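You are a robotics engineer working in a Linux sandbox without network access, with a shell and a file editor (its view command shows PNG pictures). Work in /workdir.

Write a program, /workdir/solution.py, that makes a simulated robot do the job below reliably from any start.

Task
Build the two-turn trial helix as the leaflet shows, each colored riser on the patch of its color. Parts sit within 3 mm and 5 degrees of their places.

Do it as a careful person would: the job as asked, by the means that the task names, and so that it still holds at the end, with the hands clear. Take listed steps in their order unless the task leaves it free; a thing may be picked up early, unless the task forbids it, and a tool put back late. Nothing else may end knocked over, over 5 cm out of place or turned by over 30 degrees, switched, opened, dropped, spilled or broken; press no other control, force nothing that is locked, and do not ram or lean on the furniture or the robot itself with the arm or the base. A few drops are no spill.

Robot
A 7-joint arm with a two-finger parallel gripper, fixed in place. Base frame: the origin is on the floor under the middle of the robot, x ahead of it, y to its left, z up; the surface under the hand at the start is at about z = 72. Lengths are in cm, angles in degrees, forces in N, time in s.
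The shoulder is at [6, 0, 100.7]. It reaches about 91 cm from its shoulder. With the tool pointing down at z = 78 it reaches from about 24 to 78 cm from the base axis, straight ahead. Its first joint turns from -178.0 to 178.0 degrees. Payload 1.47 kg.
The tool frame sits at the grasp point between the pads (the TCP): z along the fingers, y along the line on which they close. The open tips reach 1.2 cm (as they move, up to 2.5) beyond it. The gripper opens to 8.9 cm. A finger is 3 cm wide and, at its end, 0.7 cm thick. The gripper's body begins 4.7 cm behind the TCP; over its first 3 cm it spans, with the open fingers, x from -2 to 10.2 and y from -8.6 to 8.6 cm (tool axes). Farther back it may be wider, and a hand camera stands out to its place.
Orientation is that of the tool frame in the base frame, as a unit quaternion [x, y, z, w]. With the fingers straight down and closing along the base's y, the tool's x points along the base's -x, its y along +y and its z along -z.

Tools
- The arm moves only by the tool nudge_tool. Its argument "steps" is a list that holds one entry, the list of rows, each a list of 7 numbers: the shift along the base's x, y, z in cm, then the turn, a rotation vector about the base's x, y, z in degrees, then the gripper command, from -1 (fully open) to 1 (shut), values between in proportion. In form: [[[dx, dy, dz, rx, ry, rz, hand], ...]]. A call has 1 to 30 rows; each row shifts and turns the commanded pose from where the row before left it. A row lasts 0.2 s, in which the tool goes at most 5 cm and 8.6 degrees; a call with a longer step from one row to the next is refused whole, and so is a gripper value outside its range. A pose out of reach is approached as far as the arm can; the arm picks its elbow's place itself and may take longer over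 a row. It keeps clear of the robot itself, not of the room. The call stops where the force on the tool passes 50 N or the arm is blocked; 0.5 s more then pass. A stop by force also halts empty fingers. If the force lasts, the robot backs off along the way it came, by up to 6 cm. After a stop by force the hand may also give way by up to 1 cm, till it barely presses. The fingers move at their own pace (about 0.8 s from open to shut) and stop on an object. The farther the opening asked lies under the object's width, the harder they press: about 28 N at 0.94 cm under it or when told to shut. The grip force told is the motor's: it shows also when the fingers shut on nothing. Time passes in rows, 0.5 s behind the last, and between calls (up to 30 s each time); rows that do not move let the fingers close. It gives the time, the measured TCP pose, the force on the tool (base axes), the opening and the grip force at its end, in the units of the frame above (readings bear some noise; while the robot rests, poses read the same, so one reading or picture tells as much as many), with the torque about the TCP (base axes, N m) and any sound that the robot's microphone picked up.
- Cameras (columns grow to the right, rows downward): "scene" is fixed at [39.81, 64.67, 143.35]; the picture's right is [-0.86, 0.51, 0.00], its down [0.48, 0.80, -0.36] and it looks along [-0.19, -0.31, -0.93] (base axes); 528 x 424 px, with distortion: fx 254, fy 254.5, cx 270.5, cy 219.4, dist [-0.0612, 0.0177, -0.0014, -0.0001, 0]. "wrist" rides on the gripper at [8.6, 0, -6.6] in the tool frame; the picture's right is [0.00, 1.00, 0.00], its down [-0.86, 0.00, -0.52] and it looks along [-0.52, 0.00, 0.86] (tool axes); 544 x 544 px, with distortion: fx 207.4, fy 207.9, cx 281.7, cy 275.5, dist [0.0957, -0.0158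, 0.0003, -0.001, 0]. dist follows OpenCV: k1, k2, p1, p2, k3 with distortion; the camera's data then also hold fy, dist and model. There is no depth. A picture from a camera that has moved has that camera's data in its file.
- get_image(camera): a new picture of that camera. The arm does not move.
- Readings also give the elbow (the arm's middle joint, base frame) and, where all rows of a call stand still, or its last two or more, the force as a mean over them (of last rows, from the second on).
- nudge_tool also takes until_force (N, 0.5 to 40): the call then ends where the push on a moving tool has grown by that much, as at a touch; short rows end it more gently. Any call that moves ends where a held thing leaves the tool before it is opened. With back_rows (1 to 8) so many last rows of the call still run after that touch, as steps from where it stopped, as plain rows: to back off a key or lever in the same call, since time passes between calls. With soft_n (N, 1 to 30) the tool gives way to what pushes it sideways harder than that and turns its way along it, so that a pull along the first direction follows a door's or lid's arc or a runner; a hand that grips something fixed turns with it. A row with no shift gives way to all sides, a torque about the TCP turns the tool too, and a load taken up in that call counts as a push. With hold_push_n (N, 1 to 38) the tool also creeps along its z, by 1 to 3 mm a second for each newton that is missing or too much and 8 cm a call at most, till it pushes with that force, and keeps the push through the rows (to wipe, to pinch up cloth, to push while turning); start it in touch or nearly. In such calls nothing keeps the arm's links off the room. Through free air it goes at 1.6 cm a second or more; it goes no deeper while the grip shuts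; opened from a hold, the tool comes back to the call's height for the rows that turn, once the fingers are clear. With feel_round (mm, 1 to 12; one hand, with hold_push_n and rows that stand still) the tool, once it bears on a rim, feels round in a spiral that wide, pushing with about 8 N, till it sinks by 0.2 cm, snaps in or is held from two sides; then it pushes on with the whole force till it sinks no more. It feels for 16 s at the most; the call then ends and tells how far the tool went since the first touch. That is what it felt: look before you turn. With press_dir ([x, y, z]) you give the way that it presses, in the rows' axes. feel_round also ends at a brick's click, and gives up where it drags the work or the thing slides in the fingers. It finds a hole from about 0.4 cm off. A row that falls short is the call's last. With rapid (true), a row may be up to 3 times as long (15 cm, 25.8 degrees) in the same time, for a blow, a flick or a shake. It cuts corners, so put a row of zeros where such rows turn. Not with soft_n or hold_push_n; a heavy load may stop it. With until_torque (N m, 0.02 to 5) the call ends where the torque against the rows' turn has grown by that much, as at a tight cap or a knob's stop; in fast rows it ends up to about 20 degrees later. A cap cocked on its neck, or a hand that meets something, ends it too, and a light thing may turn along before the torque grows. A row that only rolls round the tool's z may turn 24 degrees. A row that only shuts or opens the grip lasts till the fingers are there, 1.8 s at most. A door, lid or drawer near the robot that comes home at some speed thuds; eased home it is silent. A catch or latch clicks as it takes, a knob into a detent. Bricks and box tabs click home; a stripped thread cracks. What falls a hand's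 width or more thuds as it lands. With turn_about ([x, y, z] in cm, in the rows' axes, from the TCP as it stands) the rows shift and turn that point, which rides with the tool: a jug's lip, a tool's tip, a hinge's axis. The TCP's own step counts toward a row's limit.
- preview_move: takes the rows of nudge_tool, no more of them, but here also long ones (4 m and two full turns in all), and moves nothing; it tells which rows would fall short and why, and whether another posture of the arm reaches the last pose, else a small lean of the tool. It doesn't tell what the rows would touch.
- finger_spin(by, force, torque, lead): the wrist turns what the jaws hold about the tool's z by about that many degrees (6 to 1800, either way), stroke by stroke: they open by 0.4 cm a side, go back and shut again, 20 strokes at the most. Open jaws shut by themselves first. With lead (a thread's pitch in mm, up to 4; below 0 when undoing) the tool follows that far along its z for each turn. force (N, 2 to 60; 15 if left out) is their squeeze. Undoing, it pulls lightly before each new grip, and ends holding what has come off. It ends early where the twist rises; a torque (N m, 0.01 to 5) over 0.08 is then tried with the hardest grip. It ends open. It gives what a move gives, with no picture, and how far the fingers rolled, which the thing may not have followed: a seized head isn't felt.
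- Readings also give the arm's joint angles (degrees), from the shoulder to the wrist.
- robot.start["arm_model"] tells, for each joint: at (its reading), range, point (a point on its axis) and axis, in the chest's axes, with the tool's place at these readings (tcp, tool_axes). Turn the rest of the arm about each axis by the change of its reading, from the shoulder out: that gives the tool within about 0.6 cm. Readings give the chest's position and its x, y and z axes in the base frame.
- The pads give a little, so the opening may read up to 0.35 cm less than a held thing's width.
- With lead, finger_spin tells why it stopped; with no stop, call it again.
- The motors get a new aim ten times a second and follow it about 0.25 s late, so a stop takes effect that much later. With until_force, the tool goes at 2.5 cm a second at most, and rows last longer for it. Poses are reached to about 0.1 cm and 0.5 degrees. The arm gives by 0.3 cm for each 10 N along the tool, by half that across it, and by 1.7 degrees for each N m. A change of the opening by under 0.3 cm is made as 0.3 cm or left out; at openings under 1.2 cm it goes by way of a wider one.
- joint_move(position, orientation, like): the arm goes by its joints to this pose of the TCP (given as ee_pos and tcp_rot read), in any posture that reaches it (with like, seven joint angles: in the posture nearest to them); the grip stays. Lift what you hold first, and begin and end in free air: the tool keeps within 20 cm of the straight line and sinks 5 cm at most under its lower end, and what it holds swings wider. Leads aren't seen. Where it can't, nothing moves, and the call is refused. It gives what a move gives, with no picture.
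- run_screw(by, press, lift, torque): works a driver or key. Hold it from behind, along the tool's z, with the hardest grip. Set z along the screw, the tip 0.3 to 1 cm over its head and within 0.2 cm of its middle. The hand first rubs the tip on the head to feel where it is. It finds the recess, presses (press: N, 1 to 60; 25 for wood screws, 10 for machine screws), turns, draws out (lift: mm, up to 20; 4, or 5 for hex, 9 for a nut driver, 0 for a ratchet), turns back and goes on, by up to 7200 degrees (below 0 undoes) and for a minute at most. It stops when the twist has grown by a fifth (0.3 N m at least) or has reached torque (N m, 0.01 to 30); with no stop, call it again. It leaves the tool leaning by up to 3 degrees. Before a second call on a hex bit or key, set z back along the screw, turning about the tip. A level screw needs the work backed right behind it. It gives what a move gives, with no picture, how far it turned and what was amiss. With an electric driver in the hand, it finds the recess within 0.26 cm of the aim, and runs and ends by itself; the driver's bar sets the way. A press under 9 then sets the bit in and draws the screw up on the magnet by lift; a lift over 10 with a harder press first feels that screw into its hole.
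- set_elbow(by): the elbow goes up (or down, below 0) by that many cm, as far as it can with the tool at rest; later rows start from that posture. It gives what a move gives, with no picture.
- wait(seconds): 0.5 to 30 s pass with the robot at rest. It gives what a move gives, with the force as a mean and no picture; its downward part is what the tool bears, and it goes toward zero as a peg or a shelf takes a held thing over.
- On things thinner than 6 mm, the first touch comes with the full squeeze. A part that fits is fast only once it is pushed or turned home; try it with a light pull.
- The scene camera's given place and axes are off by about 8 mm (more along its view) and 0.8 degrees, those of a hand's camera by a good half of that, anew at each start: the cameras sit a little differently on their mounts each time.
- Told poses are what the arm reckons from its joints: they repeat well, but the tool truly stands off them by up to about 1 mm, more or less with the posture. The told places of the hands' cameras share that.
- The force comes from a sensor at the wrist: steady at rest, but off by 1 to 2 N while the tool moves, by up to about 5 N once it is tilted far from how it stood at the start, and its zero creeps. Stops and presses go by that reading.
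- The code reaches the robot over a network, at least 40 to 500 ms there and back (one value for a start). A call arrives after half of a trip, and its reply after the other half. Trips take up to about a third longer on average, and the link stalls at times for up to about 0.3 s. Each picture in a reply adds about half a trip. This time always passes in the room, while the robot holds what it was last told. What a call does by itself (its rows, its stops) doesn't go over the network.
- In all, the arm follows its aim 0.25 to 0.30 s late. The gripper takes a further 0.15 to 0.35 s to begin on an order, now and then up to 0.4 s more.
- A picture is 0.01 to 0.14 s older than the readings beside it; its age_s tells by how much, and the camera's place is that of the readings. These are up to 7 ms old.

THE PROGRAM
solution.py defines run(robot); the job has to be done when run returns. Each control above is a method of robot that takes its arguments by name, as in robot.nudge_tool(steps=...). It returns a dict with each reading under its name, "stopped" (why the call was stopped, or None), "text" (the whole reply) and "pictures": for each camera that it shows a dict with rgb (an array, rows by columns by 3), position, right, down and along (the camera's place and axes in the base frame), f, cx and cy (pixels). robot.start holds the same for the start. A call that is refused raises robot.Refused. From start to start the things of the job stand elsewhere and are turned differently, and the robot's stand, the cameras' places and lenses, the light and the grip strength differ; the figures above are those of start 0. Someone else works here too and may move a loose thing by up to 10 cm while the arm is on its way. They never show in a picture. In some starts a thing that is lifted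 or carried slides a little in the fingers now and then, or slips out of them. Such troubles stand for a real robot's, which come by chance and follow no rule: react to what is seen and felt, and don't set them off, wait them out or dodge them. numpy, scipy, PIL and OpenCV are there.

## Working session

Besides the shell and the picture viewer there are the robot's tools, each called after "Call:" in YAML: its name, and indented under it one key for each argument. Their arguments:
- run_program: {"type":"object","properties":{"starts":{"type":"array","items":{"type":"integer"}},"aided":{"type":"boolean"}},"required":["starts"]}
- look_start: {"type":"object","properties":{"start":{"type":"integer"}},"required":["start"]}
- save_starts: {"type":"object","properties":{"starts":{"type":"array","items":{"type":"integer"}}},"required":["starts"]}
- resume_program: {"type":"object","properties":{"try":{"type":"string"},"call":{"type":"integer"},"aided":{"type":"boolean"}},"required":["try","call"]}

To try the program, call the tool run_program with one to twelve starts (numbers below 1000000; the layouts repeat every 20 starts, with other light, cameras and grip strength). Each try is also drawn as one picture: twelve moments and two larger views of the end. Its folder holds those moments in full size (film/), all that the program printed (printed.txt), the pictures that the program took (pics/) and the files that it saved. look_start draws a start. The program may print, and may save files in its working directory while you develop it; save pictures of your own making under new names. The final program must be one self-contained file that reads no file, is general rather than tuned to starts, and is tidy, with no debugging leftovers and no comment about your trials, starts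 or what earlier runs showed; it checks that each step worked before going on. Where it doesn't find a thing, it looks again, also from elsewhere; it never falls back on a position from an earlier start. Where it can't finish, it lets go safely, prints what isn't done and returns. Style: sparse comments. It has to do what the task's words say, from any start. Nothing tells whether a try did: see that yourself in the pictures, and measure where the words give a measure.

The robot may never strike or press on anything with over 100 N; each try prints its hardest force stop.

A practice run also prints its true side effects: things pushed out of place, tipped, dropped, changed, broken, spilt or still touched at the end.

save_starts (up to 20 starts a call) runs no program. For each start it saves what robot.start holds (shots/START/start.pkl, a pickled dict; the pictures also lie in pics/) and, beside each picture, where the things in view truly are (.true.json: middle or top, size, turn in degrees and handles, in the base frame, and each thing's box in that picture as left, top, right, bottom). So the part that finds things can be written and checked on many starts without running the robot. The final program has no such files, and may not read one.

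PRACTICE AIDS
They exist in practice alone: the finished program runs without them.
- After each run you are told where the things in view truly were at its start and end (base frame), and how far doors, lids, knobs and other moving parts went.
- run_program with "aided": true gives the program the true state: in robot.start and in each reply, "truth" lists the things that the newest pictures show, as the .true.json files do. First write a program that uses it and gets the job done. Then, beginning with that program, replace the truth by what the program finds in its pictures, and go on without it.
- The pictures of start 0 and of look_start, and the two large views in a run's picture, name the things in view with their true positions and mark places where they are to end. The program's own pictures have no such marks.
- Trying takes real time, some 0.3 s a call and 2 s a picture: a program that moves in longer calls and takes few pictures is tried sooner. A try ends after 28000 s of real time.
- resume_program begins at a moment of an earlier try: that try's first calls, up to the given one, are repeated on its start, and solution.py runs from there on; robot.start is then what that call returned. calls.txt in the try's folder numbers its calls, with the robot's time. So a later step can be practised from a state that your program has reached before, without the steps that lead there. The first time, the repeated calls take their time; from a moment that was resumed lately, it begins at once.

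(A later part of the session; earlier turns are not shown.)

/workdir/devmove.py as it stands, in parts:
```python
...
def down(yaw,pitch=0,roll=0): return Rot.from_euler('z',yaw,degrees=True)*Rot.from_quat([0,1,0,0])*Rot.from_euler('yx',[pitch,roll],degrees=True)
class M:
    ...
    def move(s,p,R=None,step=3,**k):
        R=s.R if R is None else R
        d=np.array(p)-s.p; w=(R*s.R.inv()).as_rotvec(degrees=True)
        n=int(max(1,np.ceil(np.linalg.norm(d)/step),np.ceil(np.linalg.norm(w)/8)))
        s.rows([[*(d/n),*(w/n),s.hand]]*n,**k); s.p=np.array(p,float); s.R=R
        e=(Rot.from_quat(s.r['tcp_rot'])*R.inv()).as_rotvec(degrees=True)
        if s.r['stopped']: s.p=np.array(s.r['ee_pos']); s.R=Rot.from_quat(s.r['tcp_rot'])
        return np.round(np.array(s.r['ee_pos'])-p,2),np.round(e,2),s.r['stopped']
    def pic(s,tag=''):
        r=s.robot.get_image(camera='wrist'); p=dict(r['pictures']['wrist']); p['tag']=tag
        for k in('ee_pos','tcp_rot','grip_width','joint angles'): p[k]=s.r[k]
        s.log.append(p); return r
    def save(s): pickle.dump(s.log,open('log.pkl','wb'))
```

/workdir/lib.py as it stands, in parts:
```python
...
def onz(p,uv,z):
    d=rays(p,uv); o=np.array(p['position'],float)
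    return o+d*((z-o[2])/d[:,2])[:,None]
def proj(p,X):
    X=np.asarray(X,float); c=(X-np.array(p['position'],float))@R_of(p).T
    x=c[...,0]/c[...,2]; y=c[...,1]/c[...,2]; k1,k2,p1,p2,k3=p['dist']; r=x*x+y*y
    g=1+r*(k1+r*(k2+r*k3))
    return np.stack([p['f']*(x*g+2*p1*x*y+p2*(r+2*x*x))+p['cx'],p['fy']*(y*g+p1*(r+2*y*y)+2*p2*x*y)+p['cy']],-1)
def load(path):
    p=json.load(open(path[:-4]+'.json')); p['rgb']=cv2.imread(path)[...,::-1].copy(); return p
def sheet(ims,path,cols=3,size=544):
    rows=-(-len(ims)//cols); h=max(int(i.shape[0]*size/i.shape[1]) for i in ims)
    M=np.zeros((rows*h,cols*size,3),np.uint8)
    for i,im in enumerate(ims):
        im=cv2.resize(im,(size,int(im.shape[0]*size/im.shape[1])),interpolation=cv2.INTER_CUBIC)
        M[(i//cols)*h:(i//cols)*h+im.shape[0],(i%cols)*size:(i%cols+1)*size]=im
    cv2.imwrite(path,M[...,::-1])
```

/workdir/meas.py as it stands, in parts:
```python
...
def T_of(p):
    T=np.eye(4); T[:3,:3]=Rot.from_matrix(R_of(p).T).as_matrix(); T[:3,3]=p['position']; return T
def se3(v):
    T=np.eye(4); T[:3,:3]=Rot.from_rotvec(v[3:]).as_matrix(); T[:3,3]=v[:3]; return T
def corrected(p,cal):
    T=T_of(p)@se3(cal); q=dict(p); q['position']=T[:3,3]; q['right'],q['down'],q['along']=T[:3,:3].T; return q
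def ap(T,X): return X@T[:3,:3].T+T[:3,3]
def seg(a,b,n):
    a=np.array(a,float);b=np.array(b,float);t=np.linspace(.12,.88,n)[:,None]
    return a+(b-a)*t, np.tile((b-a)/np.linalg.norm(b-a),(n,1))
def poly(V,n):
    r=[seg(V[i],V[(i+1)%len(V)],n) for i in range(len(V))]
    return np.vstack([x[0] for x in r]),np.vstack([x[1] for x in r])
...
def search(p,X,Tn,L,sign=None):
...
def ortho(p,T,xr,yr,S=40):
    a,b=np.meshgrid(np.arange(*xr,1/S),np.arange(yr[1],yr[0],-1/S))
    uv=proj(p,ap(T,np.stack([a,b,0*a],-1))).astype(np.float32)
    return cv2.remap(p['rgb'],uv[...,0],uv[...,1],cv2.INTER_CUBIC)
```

```bash
cd /workdir; python3 - <<'E'
from meas import *
L=pickle.load(open('runs/003_start0/log.pkl','rb')); x=np.load('cal0.npy'); L=[corrected(p,x[:6]) for p in L]
def fit(model,V,x0,Ls=(6,4,3,2,2),sign=None):
    x=np.array(x0,float)
    for Lr in Ls:
        X,Tn=model(x[6:]); B=se3(x[:6]); obs=[search(p,ap(B,X),Tn@B[:3,:3].T,Lr,sign) for p in V]
        def res(x):
            X=ap(se3(x[:6]),model(x[6:])[0])
            return np.concatenate([((proj(p,X)-u)*n).sum(1)[ok] for p,(u,n,ok) in zip(V,obs)])
        r=least_squares(res,x,loss='cauchy',f_scale=Lr/8); x=r.x
    print(np.round(x[:3],3),np.round(Rot.from_rotvec(x[3:6]).as_euler('xyz',degrees=True),2),np.round(x[6:],3),np.round(np.median(abs(r.fun)),3)); return x
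rect=lambda g:poly([(-g[0],-g[1],0),(g[0],-g[1],0),(g[0],g[1],0),(-g[0],g[1],0)],12)
for c,z,y in(((34.7,39.2),74.3,45),((34.7,23),75.4,-45),((51.4,39.5),76.5,-45),((50.9,22.9),77.6,45)):
    fit(rect,L[:11],[*c,z,0,0,np.radians(y),3.65,2])
xa=fit(rect,L[18:23],[12.5,42.7,77,0,0,np.radians(50),3.65,2])
xo=fit(rect,[L[i] for i in(18,19,20,24,32,33,34,35)],[18.3,38.7,74.3,0,0,np.radians(-80),1.8,.9],(10,8,6,4,3,2))
xb=fit(rect,[L[i] for i in(36,37,38,39)],[3.9,52.5,73.7,0,0,np.radians(50),1.8,.9],(10,8,6,4,3,2))
ims=[ortho(L[i],se3(xa[:6]),(-5,5),(-5,5),50) for i in(18,19,20,21)]+[ortho(L[i],se3(xo[:6]),(-3,3),(-3,3),80) for i in(24,32,33,35)]+[ortho(L[i],se3(xb[:6]),(-3,3),(-3,3),80) for i in(36,37,38,39)]
sheet(ims,'v/a.png',4,400)
pickle.dump((xa,xo,xb),open('fit0.pkl','wb'))
E
```

```text
[34.639 39.239 74.353] [-1.06 -0.12 44.8 ] [3.742 2.012] 0.133
[34.627 23.038 75.423] [ -0.7    0.4  -45.45] [3.64  1.991] 0.152
[51.326 39.58  76.564] [  0.33   0.14 -45.24] [3.65  1.985] 0.13
[50.887 22.956 77.614] [-0.6   0.09 44.58] [3.647 1.98 ] 0.104
[12.433 42.676 77.042] [ 0.73  0.17 49.71] [3.651 1.998] 0.122
[17.909 39.185 74.283] [ -1.5   -0.21 -86.32] [1.149 0.313] 0.151
[ 3.397 52.479 74.081] [26.56 10.67 56.8 ] [1.898 0.701] 0.283
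```

View /workdir/v/a.png

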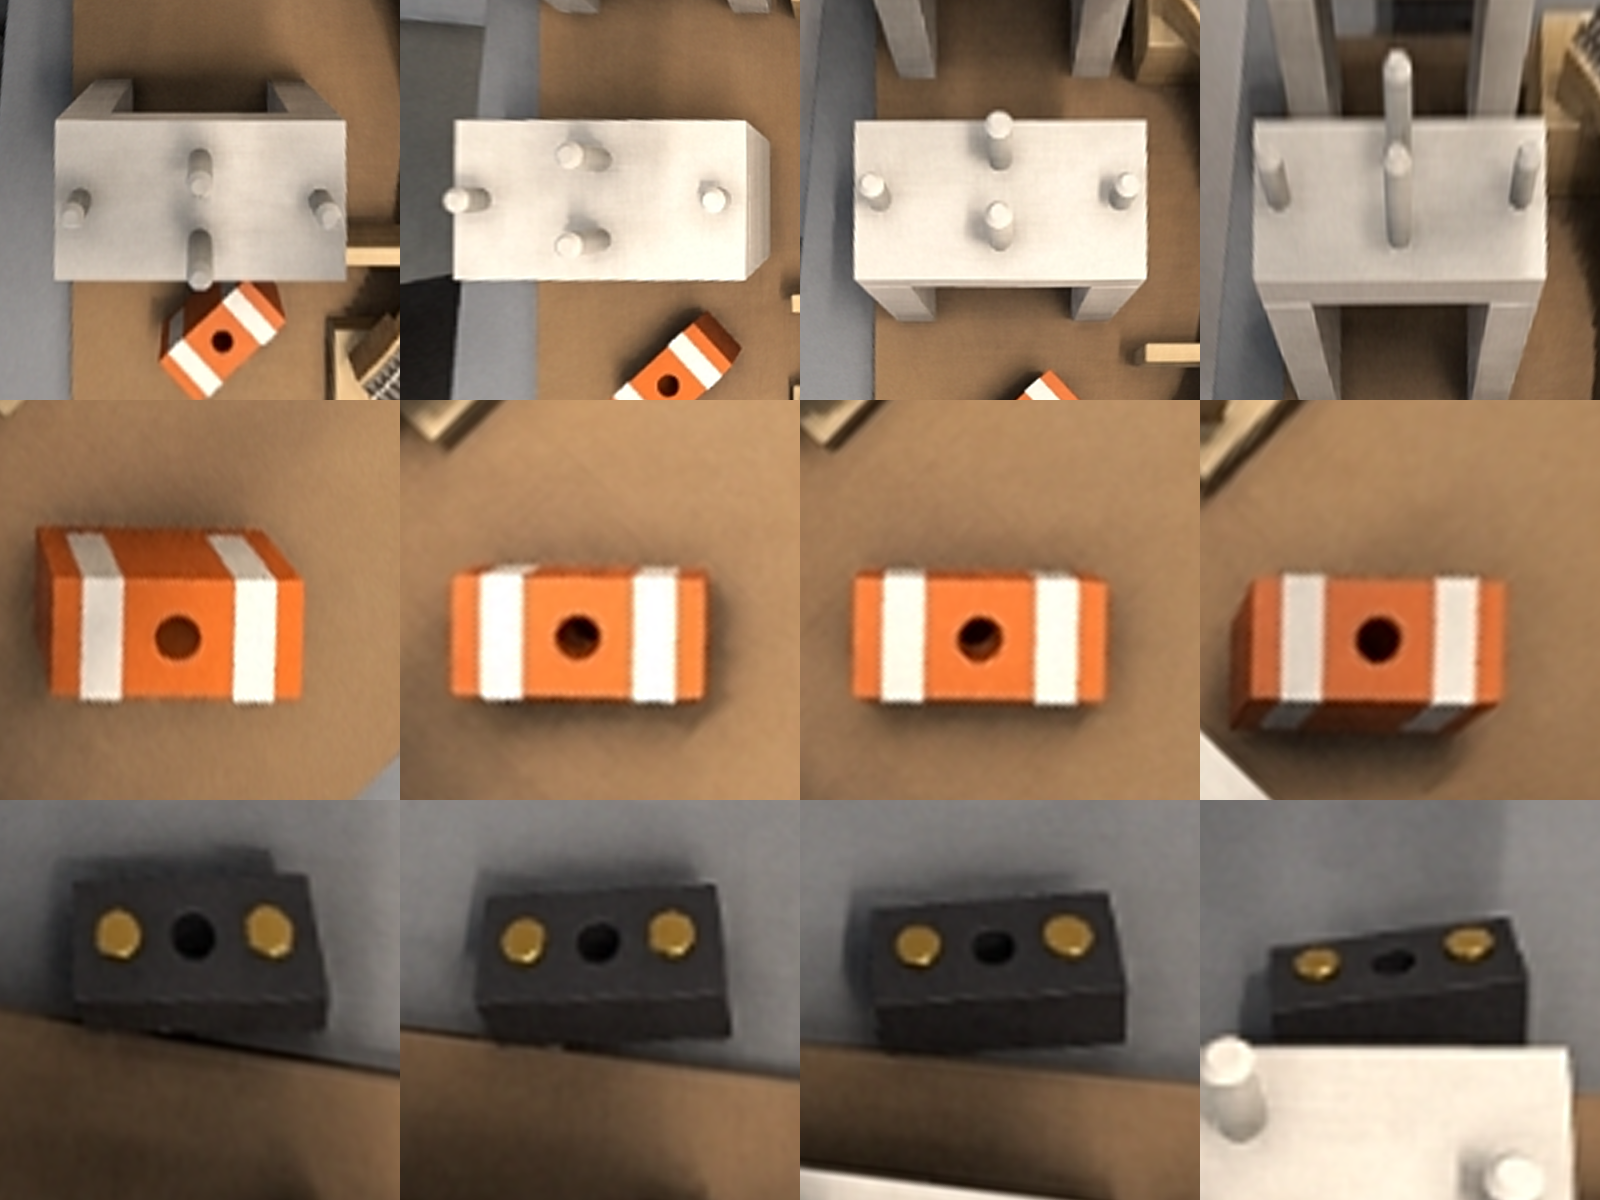

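```bash
cd /workdir; cat >> meas.py <<'E'
def fit(model,V,x0,Ls=(6,4,3,2,2),sign=None,fixed=()):
    x=np.array(x0,float); x00=x.copy(); fixed=list(fixed)
    for Lr in Ls:
        X,Tn=model(x[6:]); B=se3(x[:6]); obs=[search(p,ap(B,X),Tn@B[:3,:3].T,Lr,sign) for p in V]
        def res(x):
            X=ap(se3(x[:6]),model(x[6:])[0])
            return np.concatenate([((proj(p,X)-u)*n).sum(1)[ok] for p,(u,n,ok) in zip(V,obs)]+[1e3*(x-x00)[fixed]])
        r=least_squares(res,x,loss='cauchy',f_scale=Lr/8); x=r.x
    print(np.round(x[:3],3),np.round(Rot.from_rotvec(x[3:6]).as_euler('xyz',degrees=True),2),np.round(x[6:],3),np.round(np.median(abs(r.fun)),3)); return x
def circ(c,r,n=12):
    a=np.arange(n)*2*np.pi/n; return np.array(c)+r*np.c_[np.cos(a),np.sin(a),0*a],np.c_[-np.sin(a),np.cos(a),0*a]
def cat(*e): return np.vstack([x[0] for x in e]),np.vstack([x[1] for x in e])
def rect(l,w,z=0,n=8): return poly([(-l,-w,z),(l,-w,z),(l,w,z),(-l,w,z)],n)
E
python3 - <<'E'
from meas import *
L=pickle.load(open('runs/003_start0/log.pkl','rb')); x=np.load('cal0.npy'); L=[corrected(p,x[:6]) for p in L]
def orange(g): return cat(rect(g[0],g[1]),circ((0,0,0),g[2]),*[seg((s*v,-.9,0),(s*v,.9,0),5) for s in(-1,1) for v in g[3:5]])
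xo=fit(orange,[L[i] for i in(18,19,20,24,32,33,34,35)],[18.3-.87,39.2-0.35*0,74.28,0,0,np.radians(-86.3),1.9,.95,.35,.82,1.45][:0]+[17.909-.55*1-0.02,39.185+.3,74.283,0,0,np.radians(-86.3),1.9,.95,.35,.82,1.45],(6,4,3,2,2))
def black(g): return cat(rect(g[0],g[1]),circ((0,0,0),g[2]),circ((g[3],0,g[5]),g[4]),circ((-g[3],0,g[5]),g[4]))
c=onz(L[36],proj(L[36],ap(se3(pickle.load(open('fit0.pkl','rb'))[2][:6]),np.array([[-.1,.95,0]]))),73.66)[0]
xb=fit(black,[L[i] for i in(36,37,38,39)],[*c,0,0,np.radians(56),1.9,.95,.35,1.2,.35,.1],(5,4,3,2,2),fixed=(3,4))
# arc
def arcsurf(r,a): return np.stack([r*np.cos(a),r*np.sin(a),1.1*a/(np.pi/2)+0*r],-1)
def ring(r,n=30,amax=.7):
    a=np.linspace(-amax,amax,n); return arcsurf(r,a),np.c_[-np.sin(a),np.cos(a),0*a+.7/r]
def arc(g): return cat(ring(g[0]),ring(g[1]),circ(arcsurf(g[2],g[3])+[0,0,g[5]],g[4]),circ(arcsurf(g[2],-g[3])+[0,0,g[6]],g[4]))
y=np.radians(50); c=np.array([17.85,49.0])-10.53*np.array([np.cos(y),np.sin(y)])
xr=fit(arc,[L[i] for i in(18,19,20,23,24,25)],[*c,74.75,0,0,y,11.5,12.5,12,.698,.35,0,0],(4,3,2,2),fixed=(3,4))
ims=[]
for i in(23,24,25,19):
    r,a=np.meshgrid(np.arange(14.8,9.2,-1/70),np.radians(np.arange(52,-52,-.068)),indexing='ij')
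    uv=proj(L[i],ap(se3(xr[:6]),arcsurf(r,a))).astype(np.float32); ims.append(cv2.remap(L[i]['rgb'],uv[...,0],uv[...,1],cv2.INTER_CUBIC))
sheet(ims,'v/a.png',1,ims[0].shape[1])
prof=ims[0][:,300:1200].mean((1,2)); d=np.gradient(cv2.GaussianBlur(prof,(0,0),1).ravel())
print([(round(14.8-i/70,2),round(d[i],1)) for i in range(1,len(d)-1) if abs(d[i])>2 and abs(d[i])>=abs(d[i-1]) and abs(d[i])>abs(d[i+1])])
pickle.dump((xo,xb,xr),open('fit1.pkl','wb'))
E
```

```text
[17.31  39.467 74.272] [  0.92   0.52 -87.04] [1.889 0.914 0.335 0.843 1.464] 0.143
[ 2.628 52.926 73.628] [-0.    0.   58.16] [1.922 0.789 0.297 1.148 0.308 0.511] 0.204
[10.993 41.004 74.845] [-7.000e-02  3.000e-02  4.971e+01] [ 1.1539e+01  1.2457e+01  1.2041e+01  7.0200e-01  3.3400e-01 -2.0000e-03
 -6.0000e-03] 0.127
[(14.0, np.float64(14.1)), (13.83, np.float64(-9.7)), (13.7, np.float64(-4.5)), (13.49, np.float64(6.4)), (13.4, np.float64(-4.6)), (12.83, np.float64(-2.6)), (12.74, np.float64(5.0)), (12.66, np.float64(-2.2)), (12.57, np.float64(4.4)), (12.46, np.float64(9.6)), (11.54, np.float64(-9.8)), (11.4, np.float64(-3.6)), (11.23, np.float64(-3.5)), (11.13, np.float64(4.7)), (10.51, np.float64(-4.6)), (10.4, np.float64(4.5)), (10.16, np.float64(8.8)), (10.0, np.float64(-14.5))]
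```

View /workdir/v/a.png

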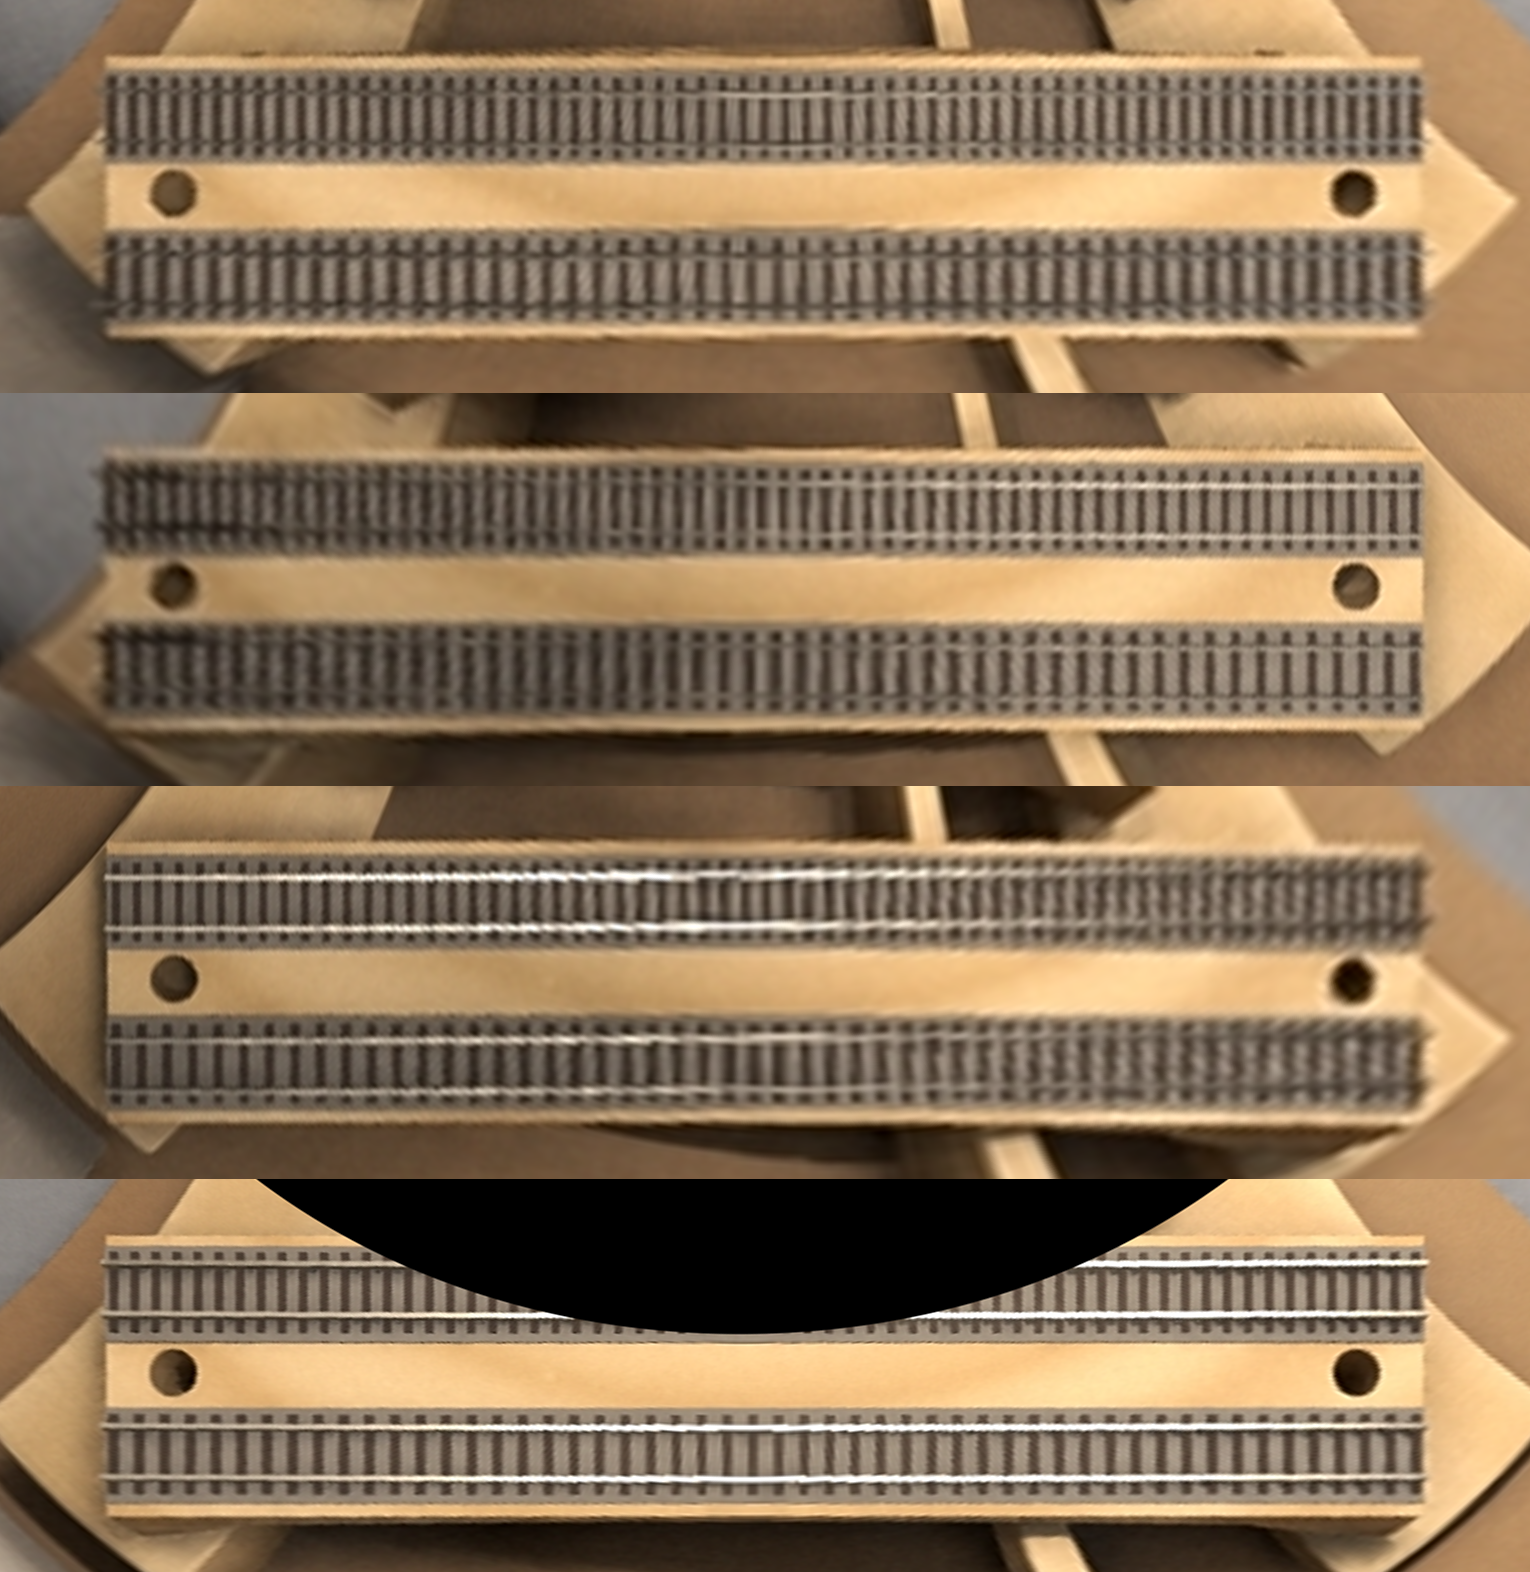

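```bash
cd /workdir; python3 - <<'E'
from meas import *
L=pickle.load(open('runs/003_start0/log.pkl','rb')); x=np.load('cal0.npy'); L=[corrected(p,x[:6]) for p in L]
xo,xb,xr=pickle.load(open('fit1.pkl','rb')); xa=pickle.load(open('fit0.pkl','rb'))[0]
ims=[]
def wall(p,T,r):
    z,a=np.meshgrid(np.arange(1.2,-2.3,-1/70),np.radians(np.arange(52,-52,-.068)),indexing='ij')
    uv=proj(p,ap(T,np.stack([r*np.cos(a),r*np.sin(a),z],-1))).astype(np.float32); im=cv2.remap(p['rgb'],uv[...,0],uv[...,1],cv2.INTER_CUBIC)
    for zz in np.arange(-2,1.1,.5): im[int((1.2-zz)*70),::12]=(0,0,255) if zz else (255,0,0)
    return im
p=corrected(load('runs/002_start0/pics/065_wrist.png'),x[:6]); ims.append(wall(p,se3(xr[:6]),10))
p=corrected(load('runs/002_start0/pics/060_wrist.png'),x[:6]); ims.append(wall(p,se3(xr[:6]),10))
ims.append(wall(L[29],se3(xr[:6])@se3(np.r_[18.3,0,0,0,0,0]),14))
# side of arch, orange
def side(p,T,y,xr_,zr,S):
    z,a=np.meshgrid(np.arange(zr[1],zr[0],-1/S),np.arange(*xr_,1/S),indexing='ij')
    uv=proj(p,ap(T,np.stack([a,0*a+y,z],-1))).astype(np.float32); im=cv2.remap(p['rgb'],uv[...,0],uv[...,1],cv2.INTER_CUBIC)
    for zz in np.arange(np.ceil(zr[0]+.01),zr[1],1): im[int((zr[1]-zz)*S),::8]=(0,0,255) if zz else (255,0,0)
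    for xx in np.arange(np.ceil(xr_[0]),xr_[1],1): im[::8,int((xx-xr_[0])*S)]=(0,0,255)
    return im
row=np.hstack([side(L[21],se3(xa[:6]),-2,(-4.2,4.2),(-5,2),60),side(L[21],se3(xa[:6]),0,(-4.2,4.2),(-5,2),60),ortho(L[37],se3(xb[:6]),(-2.5,2.5),(-2,2),105)[:420]])
ims.append(row)
sheet(ims[:3],'v/b.png',1,ims[0].shape[1]); a=cv2.imread('v/b.png'); row=cv2.resize(row,(a.shape[1],row.shape[0]*a.shape[1]//row.shape[1])); cv2.imwrite('v/a.png',np.vstack([a,row[...,::-1]]))
E
```

```text
(no output)
```

View /workdir/v/a.png

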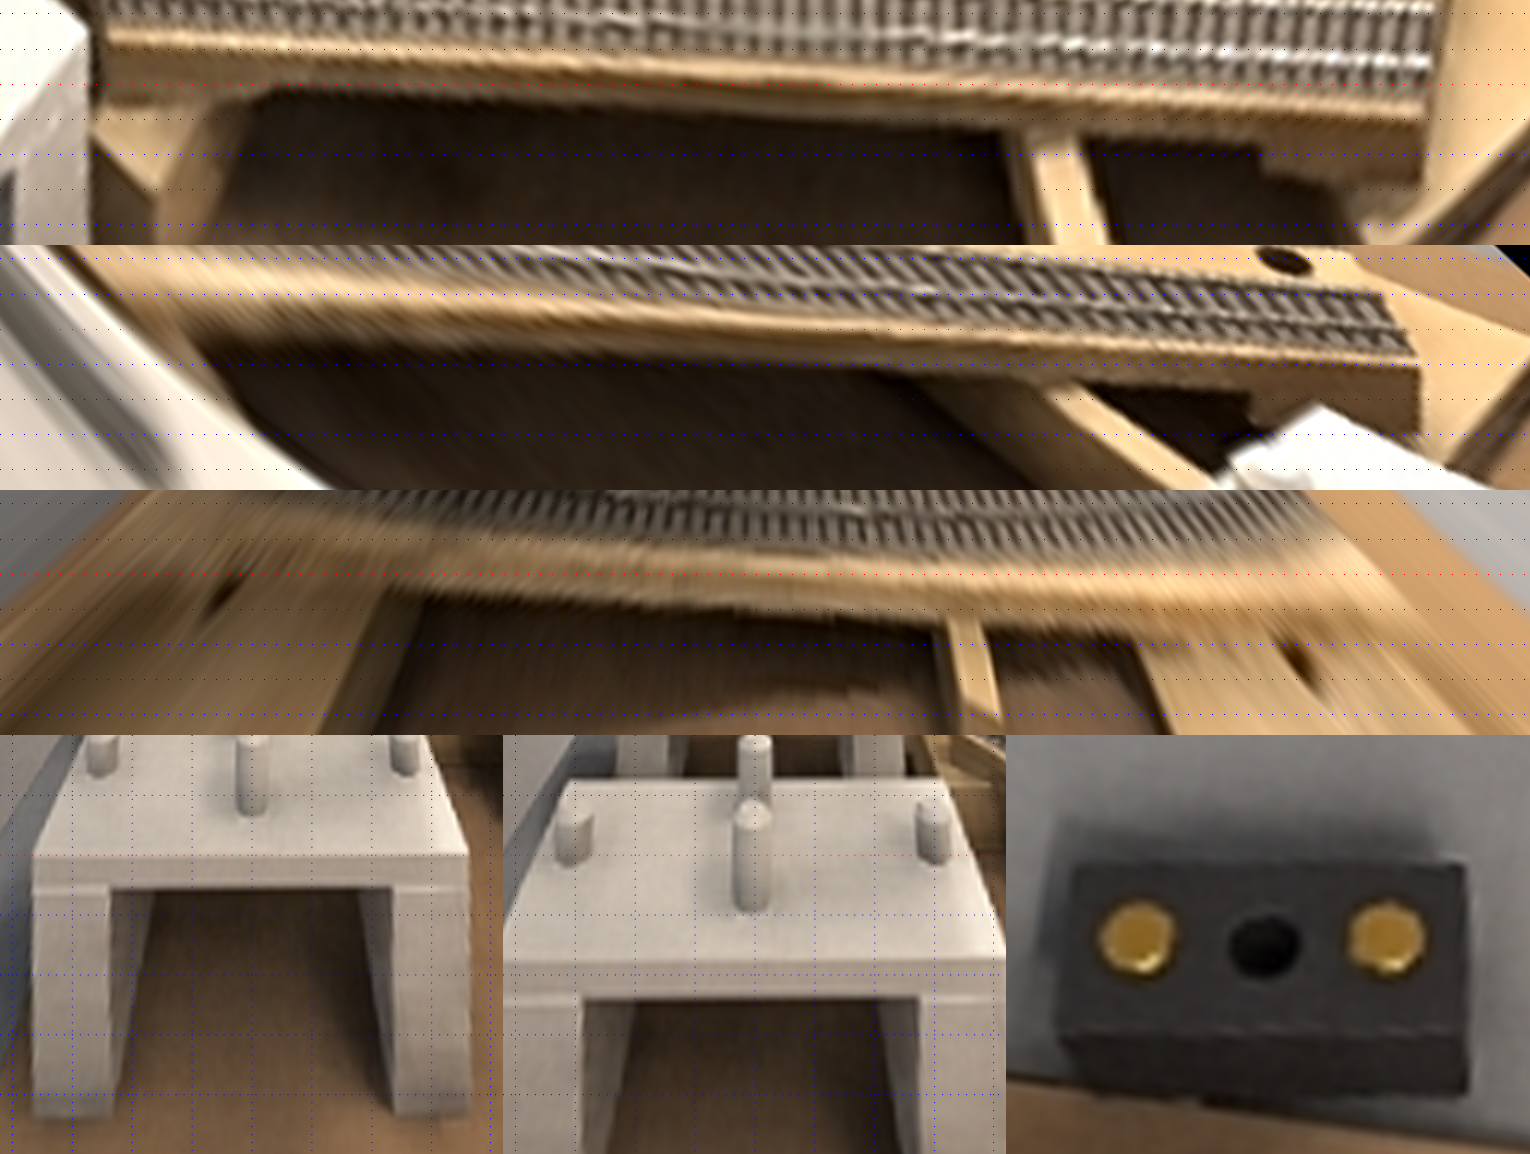

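```bash
cd /workdir; python3 - <<'E'
from meas import *
L=pickle.load(open('runs/003_start0/log.pkl','rb')); x=np.load('cal0.npy'); L=[corrected(p,x[:6]) for p in L]
xo,xb,xr=pickle.load(open('fit1.pkl','rb'))
V=[L[i] for i in(36,37,38)]+[corrected(load('runs/002_start0/pics/%03d_wrist.png'%i),x[:6]) for i in(60,65)]
def black(g): return cat(rect(g[0],g[1]),circ((0,0,0),g[2]),circ((g[3],0,g[5]),g[4]),circ((-g[3],0,g[5]),g[4]))
for z in(73.2,73.4,73.6):
    c=onz(V[3],proj(V[3],xb[:3][None]),z)[0]
    xb2=fit(black,V,[*c,0,0,np.radians(58),1.9,.85,.35,1.15,.35,.1],(4,3,2,2),fixed=(3,4))
sheet([ortho(p,se3(xb2[:6]),(-3,3),(-3,3),50) for p in V],'v/a.png',5,300)
import pickle
for n in range(20):
    s=pickle.load(open(f'shots/{n}/start.pkl','rb')); p=s['pictures']['wrist']
    E=np.eye(4);E[:3,:3]=Rot.from_quat(s['tcp_rot']).as_matrix();E[:3,3]=s['ee_pos']; M=np.linalg.inv(E)@T_of(p); print(np.round(M[:3,3],3),np.round(Rot.from_matrix(M[:3,:3]).as_euler('xyz',degrees=True),2),p['cx'],p['cy'],p['dist'][:2],end=' | ' if n%2==0 else '\n')
E
cp devmove.py solution.py; cat >> solution.py <<'E'
def run(robot):
    m=M(robot)
    b=[t for t in robot.start['truth'] if 'baseboard' in t['name']][0]; c=np.array(b['centre'][:2])
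    d=np.array([1,1])/2**.5; l=np.array([-1,1])/2**.5
    az=lambda p:np.degrees(np.arctan2(p[1],p[0]-6))
    st={'yaw':az(m.p)-180-m.r['joint angles'][6]}
    def go(p,yaw,pitch=0):
        p=np.array(p,float); r=np.hypot(p[0]-6,p[1]); 
        if r>64: p[:2]=np.array([6,0])+(p[:2]-[6,0])*64/r
        while abs(yaw-st['yaw'])>120:
            st['yaw']+=np.sign(yaw-st['yaw'])*100; m.move((m.p+p)/2,down(st['yaw']))
        e=m.move(p,down(yaw,pitch)); st['yaw']=yaw
        if abs(e[0]).max()>.3 or abs(e[1]).max()>.6 or e[2]: print('off',p,e)
    for a,s in ((-8,0),(-8,-19),(-10,-38),(10,-36),(10,-18),(10,0),(10,18),(10,36),(-10,38),(-8,19)):
        go([*(c+a*d+s*l),98],-135); m.pic('survey')
    for yaw,pitch in((-45,15),(-135,-15),(-225,15)):
        go([*c,89],yaw,pitch); m.pic('cal')
    m.log[0]['truth']=robot.start['truth']
    m.save()
E
```

```text
[ 2.641 52.929 73.661] [-0.    0.   58.09] [1.915 0.788 0.294 1.144 0.313 0.561] 0.255
[ 2.64  52.929 73.658] [-0.    0.   58.01] [1.916 0.786 0.294 1.144 0.314 0.567] 0.233
[ 2.646 52.928 73.697] [-0.    0.   58.19] [1.912 0.789 0.293 1.143 0.313 0.533] 0.277
[ 8.64   0.057 -6.66 ] [-31.15   0.09  89.98] 281.7 275.5 [ 0.0957 -0.0158] | [ 8.67 -0.06 -6.65] [-3.108e+01 -5.000e-02  9.011e+01] 281.7 275.5 [ 0.0957 -0.0158]
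[ 8.6   -0.053 -6.66 ] [-31.22   0.    89.89] 281.7 275.5 [ 0.0957 -0.0158] | [ 8.753  0.033 -6.642] [-3.123e+01  5.000e-02  8.999e+01] 281.7 275.5 [ 0.0957 -0.0158]
[ 8.64 -0.04 -6.65] [-3.108e+01 -7.000e-02  8.998e+01] 281.7 275.5 [ 0.0957 -0.0158] | [ 8.6   -0.046 -6.64 ] [-31.09   0.1   89.94] 281.7 275.5 [ 0.0957 -0.0158]
[ 8.55  -0.013 -6.64 ] [-3.111e+01  6.000e-02  9.001e+01] 281.7 275.5 [ 0.0957 -0.0158] | [ 8.723  0.06  -6.623] [-31.25  -0.    90.08] 281.7 275.5 [ 0.0957 -0.0158]
[ 8.7  -0.07 -6.63] [-3.110e+01 -3.000e-02  9.006e+01] 281.7 275.5 [ 0.0957 -0.0158] | [ 8.626  0.065 -6.617] [-3.116e+01  6.000e-02  9.005e+01] 281.7 275.5 [ 0.0957 -0.0158]
[ 8.58  0.06 -6.66] [-3.110e+01 -1.000e-02  8.998e+01] 281.7 275.5 [ 0.0957 -0.0158] | [ 8.57e+00  7.00e-03 -6.66e+00] [-31.12   0.    90.06] 281.7 275.5 [ 0.0957 -0.0158]
[ 8.71 -0.03 -6.63] [-31.14   0.12  89.92] 281.7 275.5 [ 0.0957 -0.0158] | [ 8.68  0.05 -6.6 ] [-3.118e+01  3.000e-02  9.004e+01] 281.7 275.5 [ 0.0957 -0.0158]
[ 8.69   0.033 -6.65 ] [-31.24   0.13  90.  ] 281.7 275.5 [ 0.0957 -0.0158] | [ 8.66 -0.08 -6.65] [-31.25   0.09  89.98] 281.7 275.5 [ 0.0957 -0.0158]
[ 8.59  0.07 -6.68] [-3.114e+01  2.000e-02  8.989e+01] 281.7 275.5 [ 0.0957 -0.0158] | [ 8.623  0.057 -6.653] [-3.122e+01  1.000e-02  8.999e+01] 281.7 275.5 [ 0.0957 -0.0158]
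[ 8.73   0.013 -6.64 ] [-3.116e+01  2.000e-02  8.996e+01] 281.7 275.5 [ 0.0957 -0.0158] | [ 8.61   0.063 -6.68 ] [-3.117e+01  8.000e-02  8.991e+01] 281.7 275.5 [ 0.0957 -0.0158]
```

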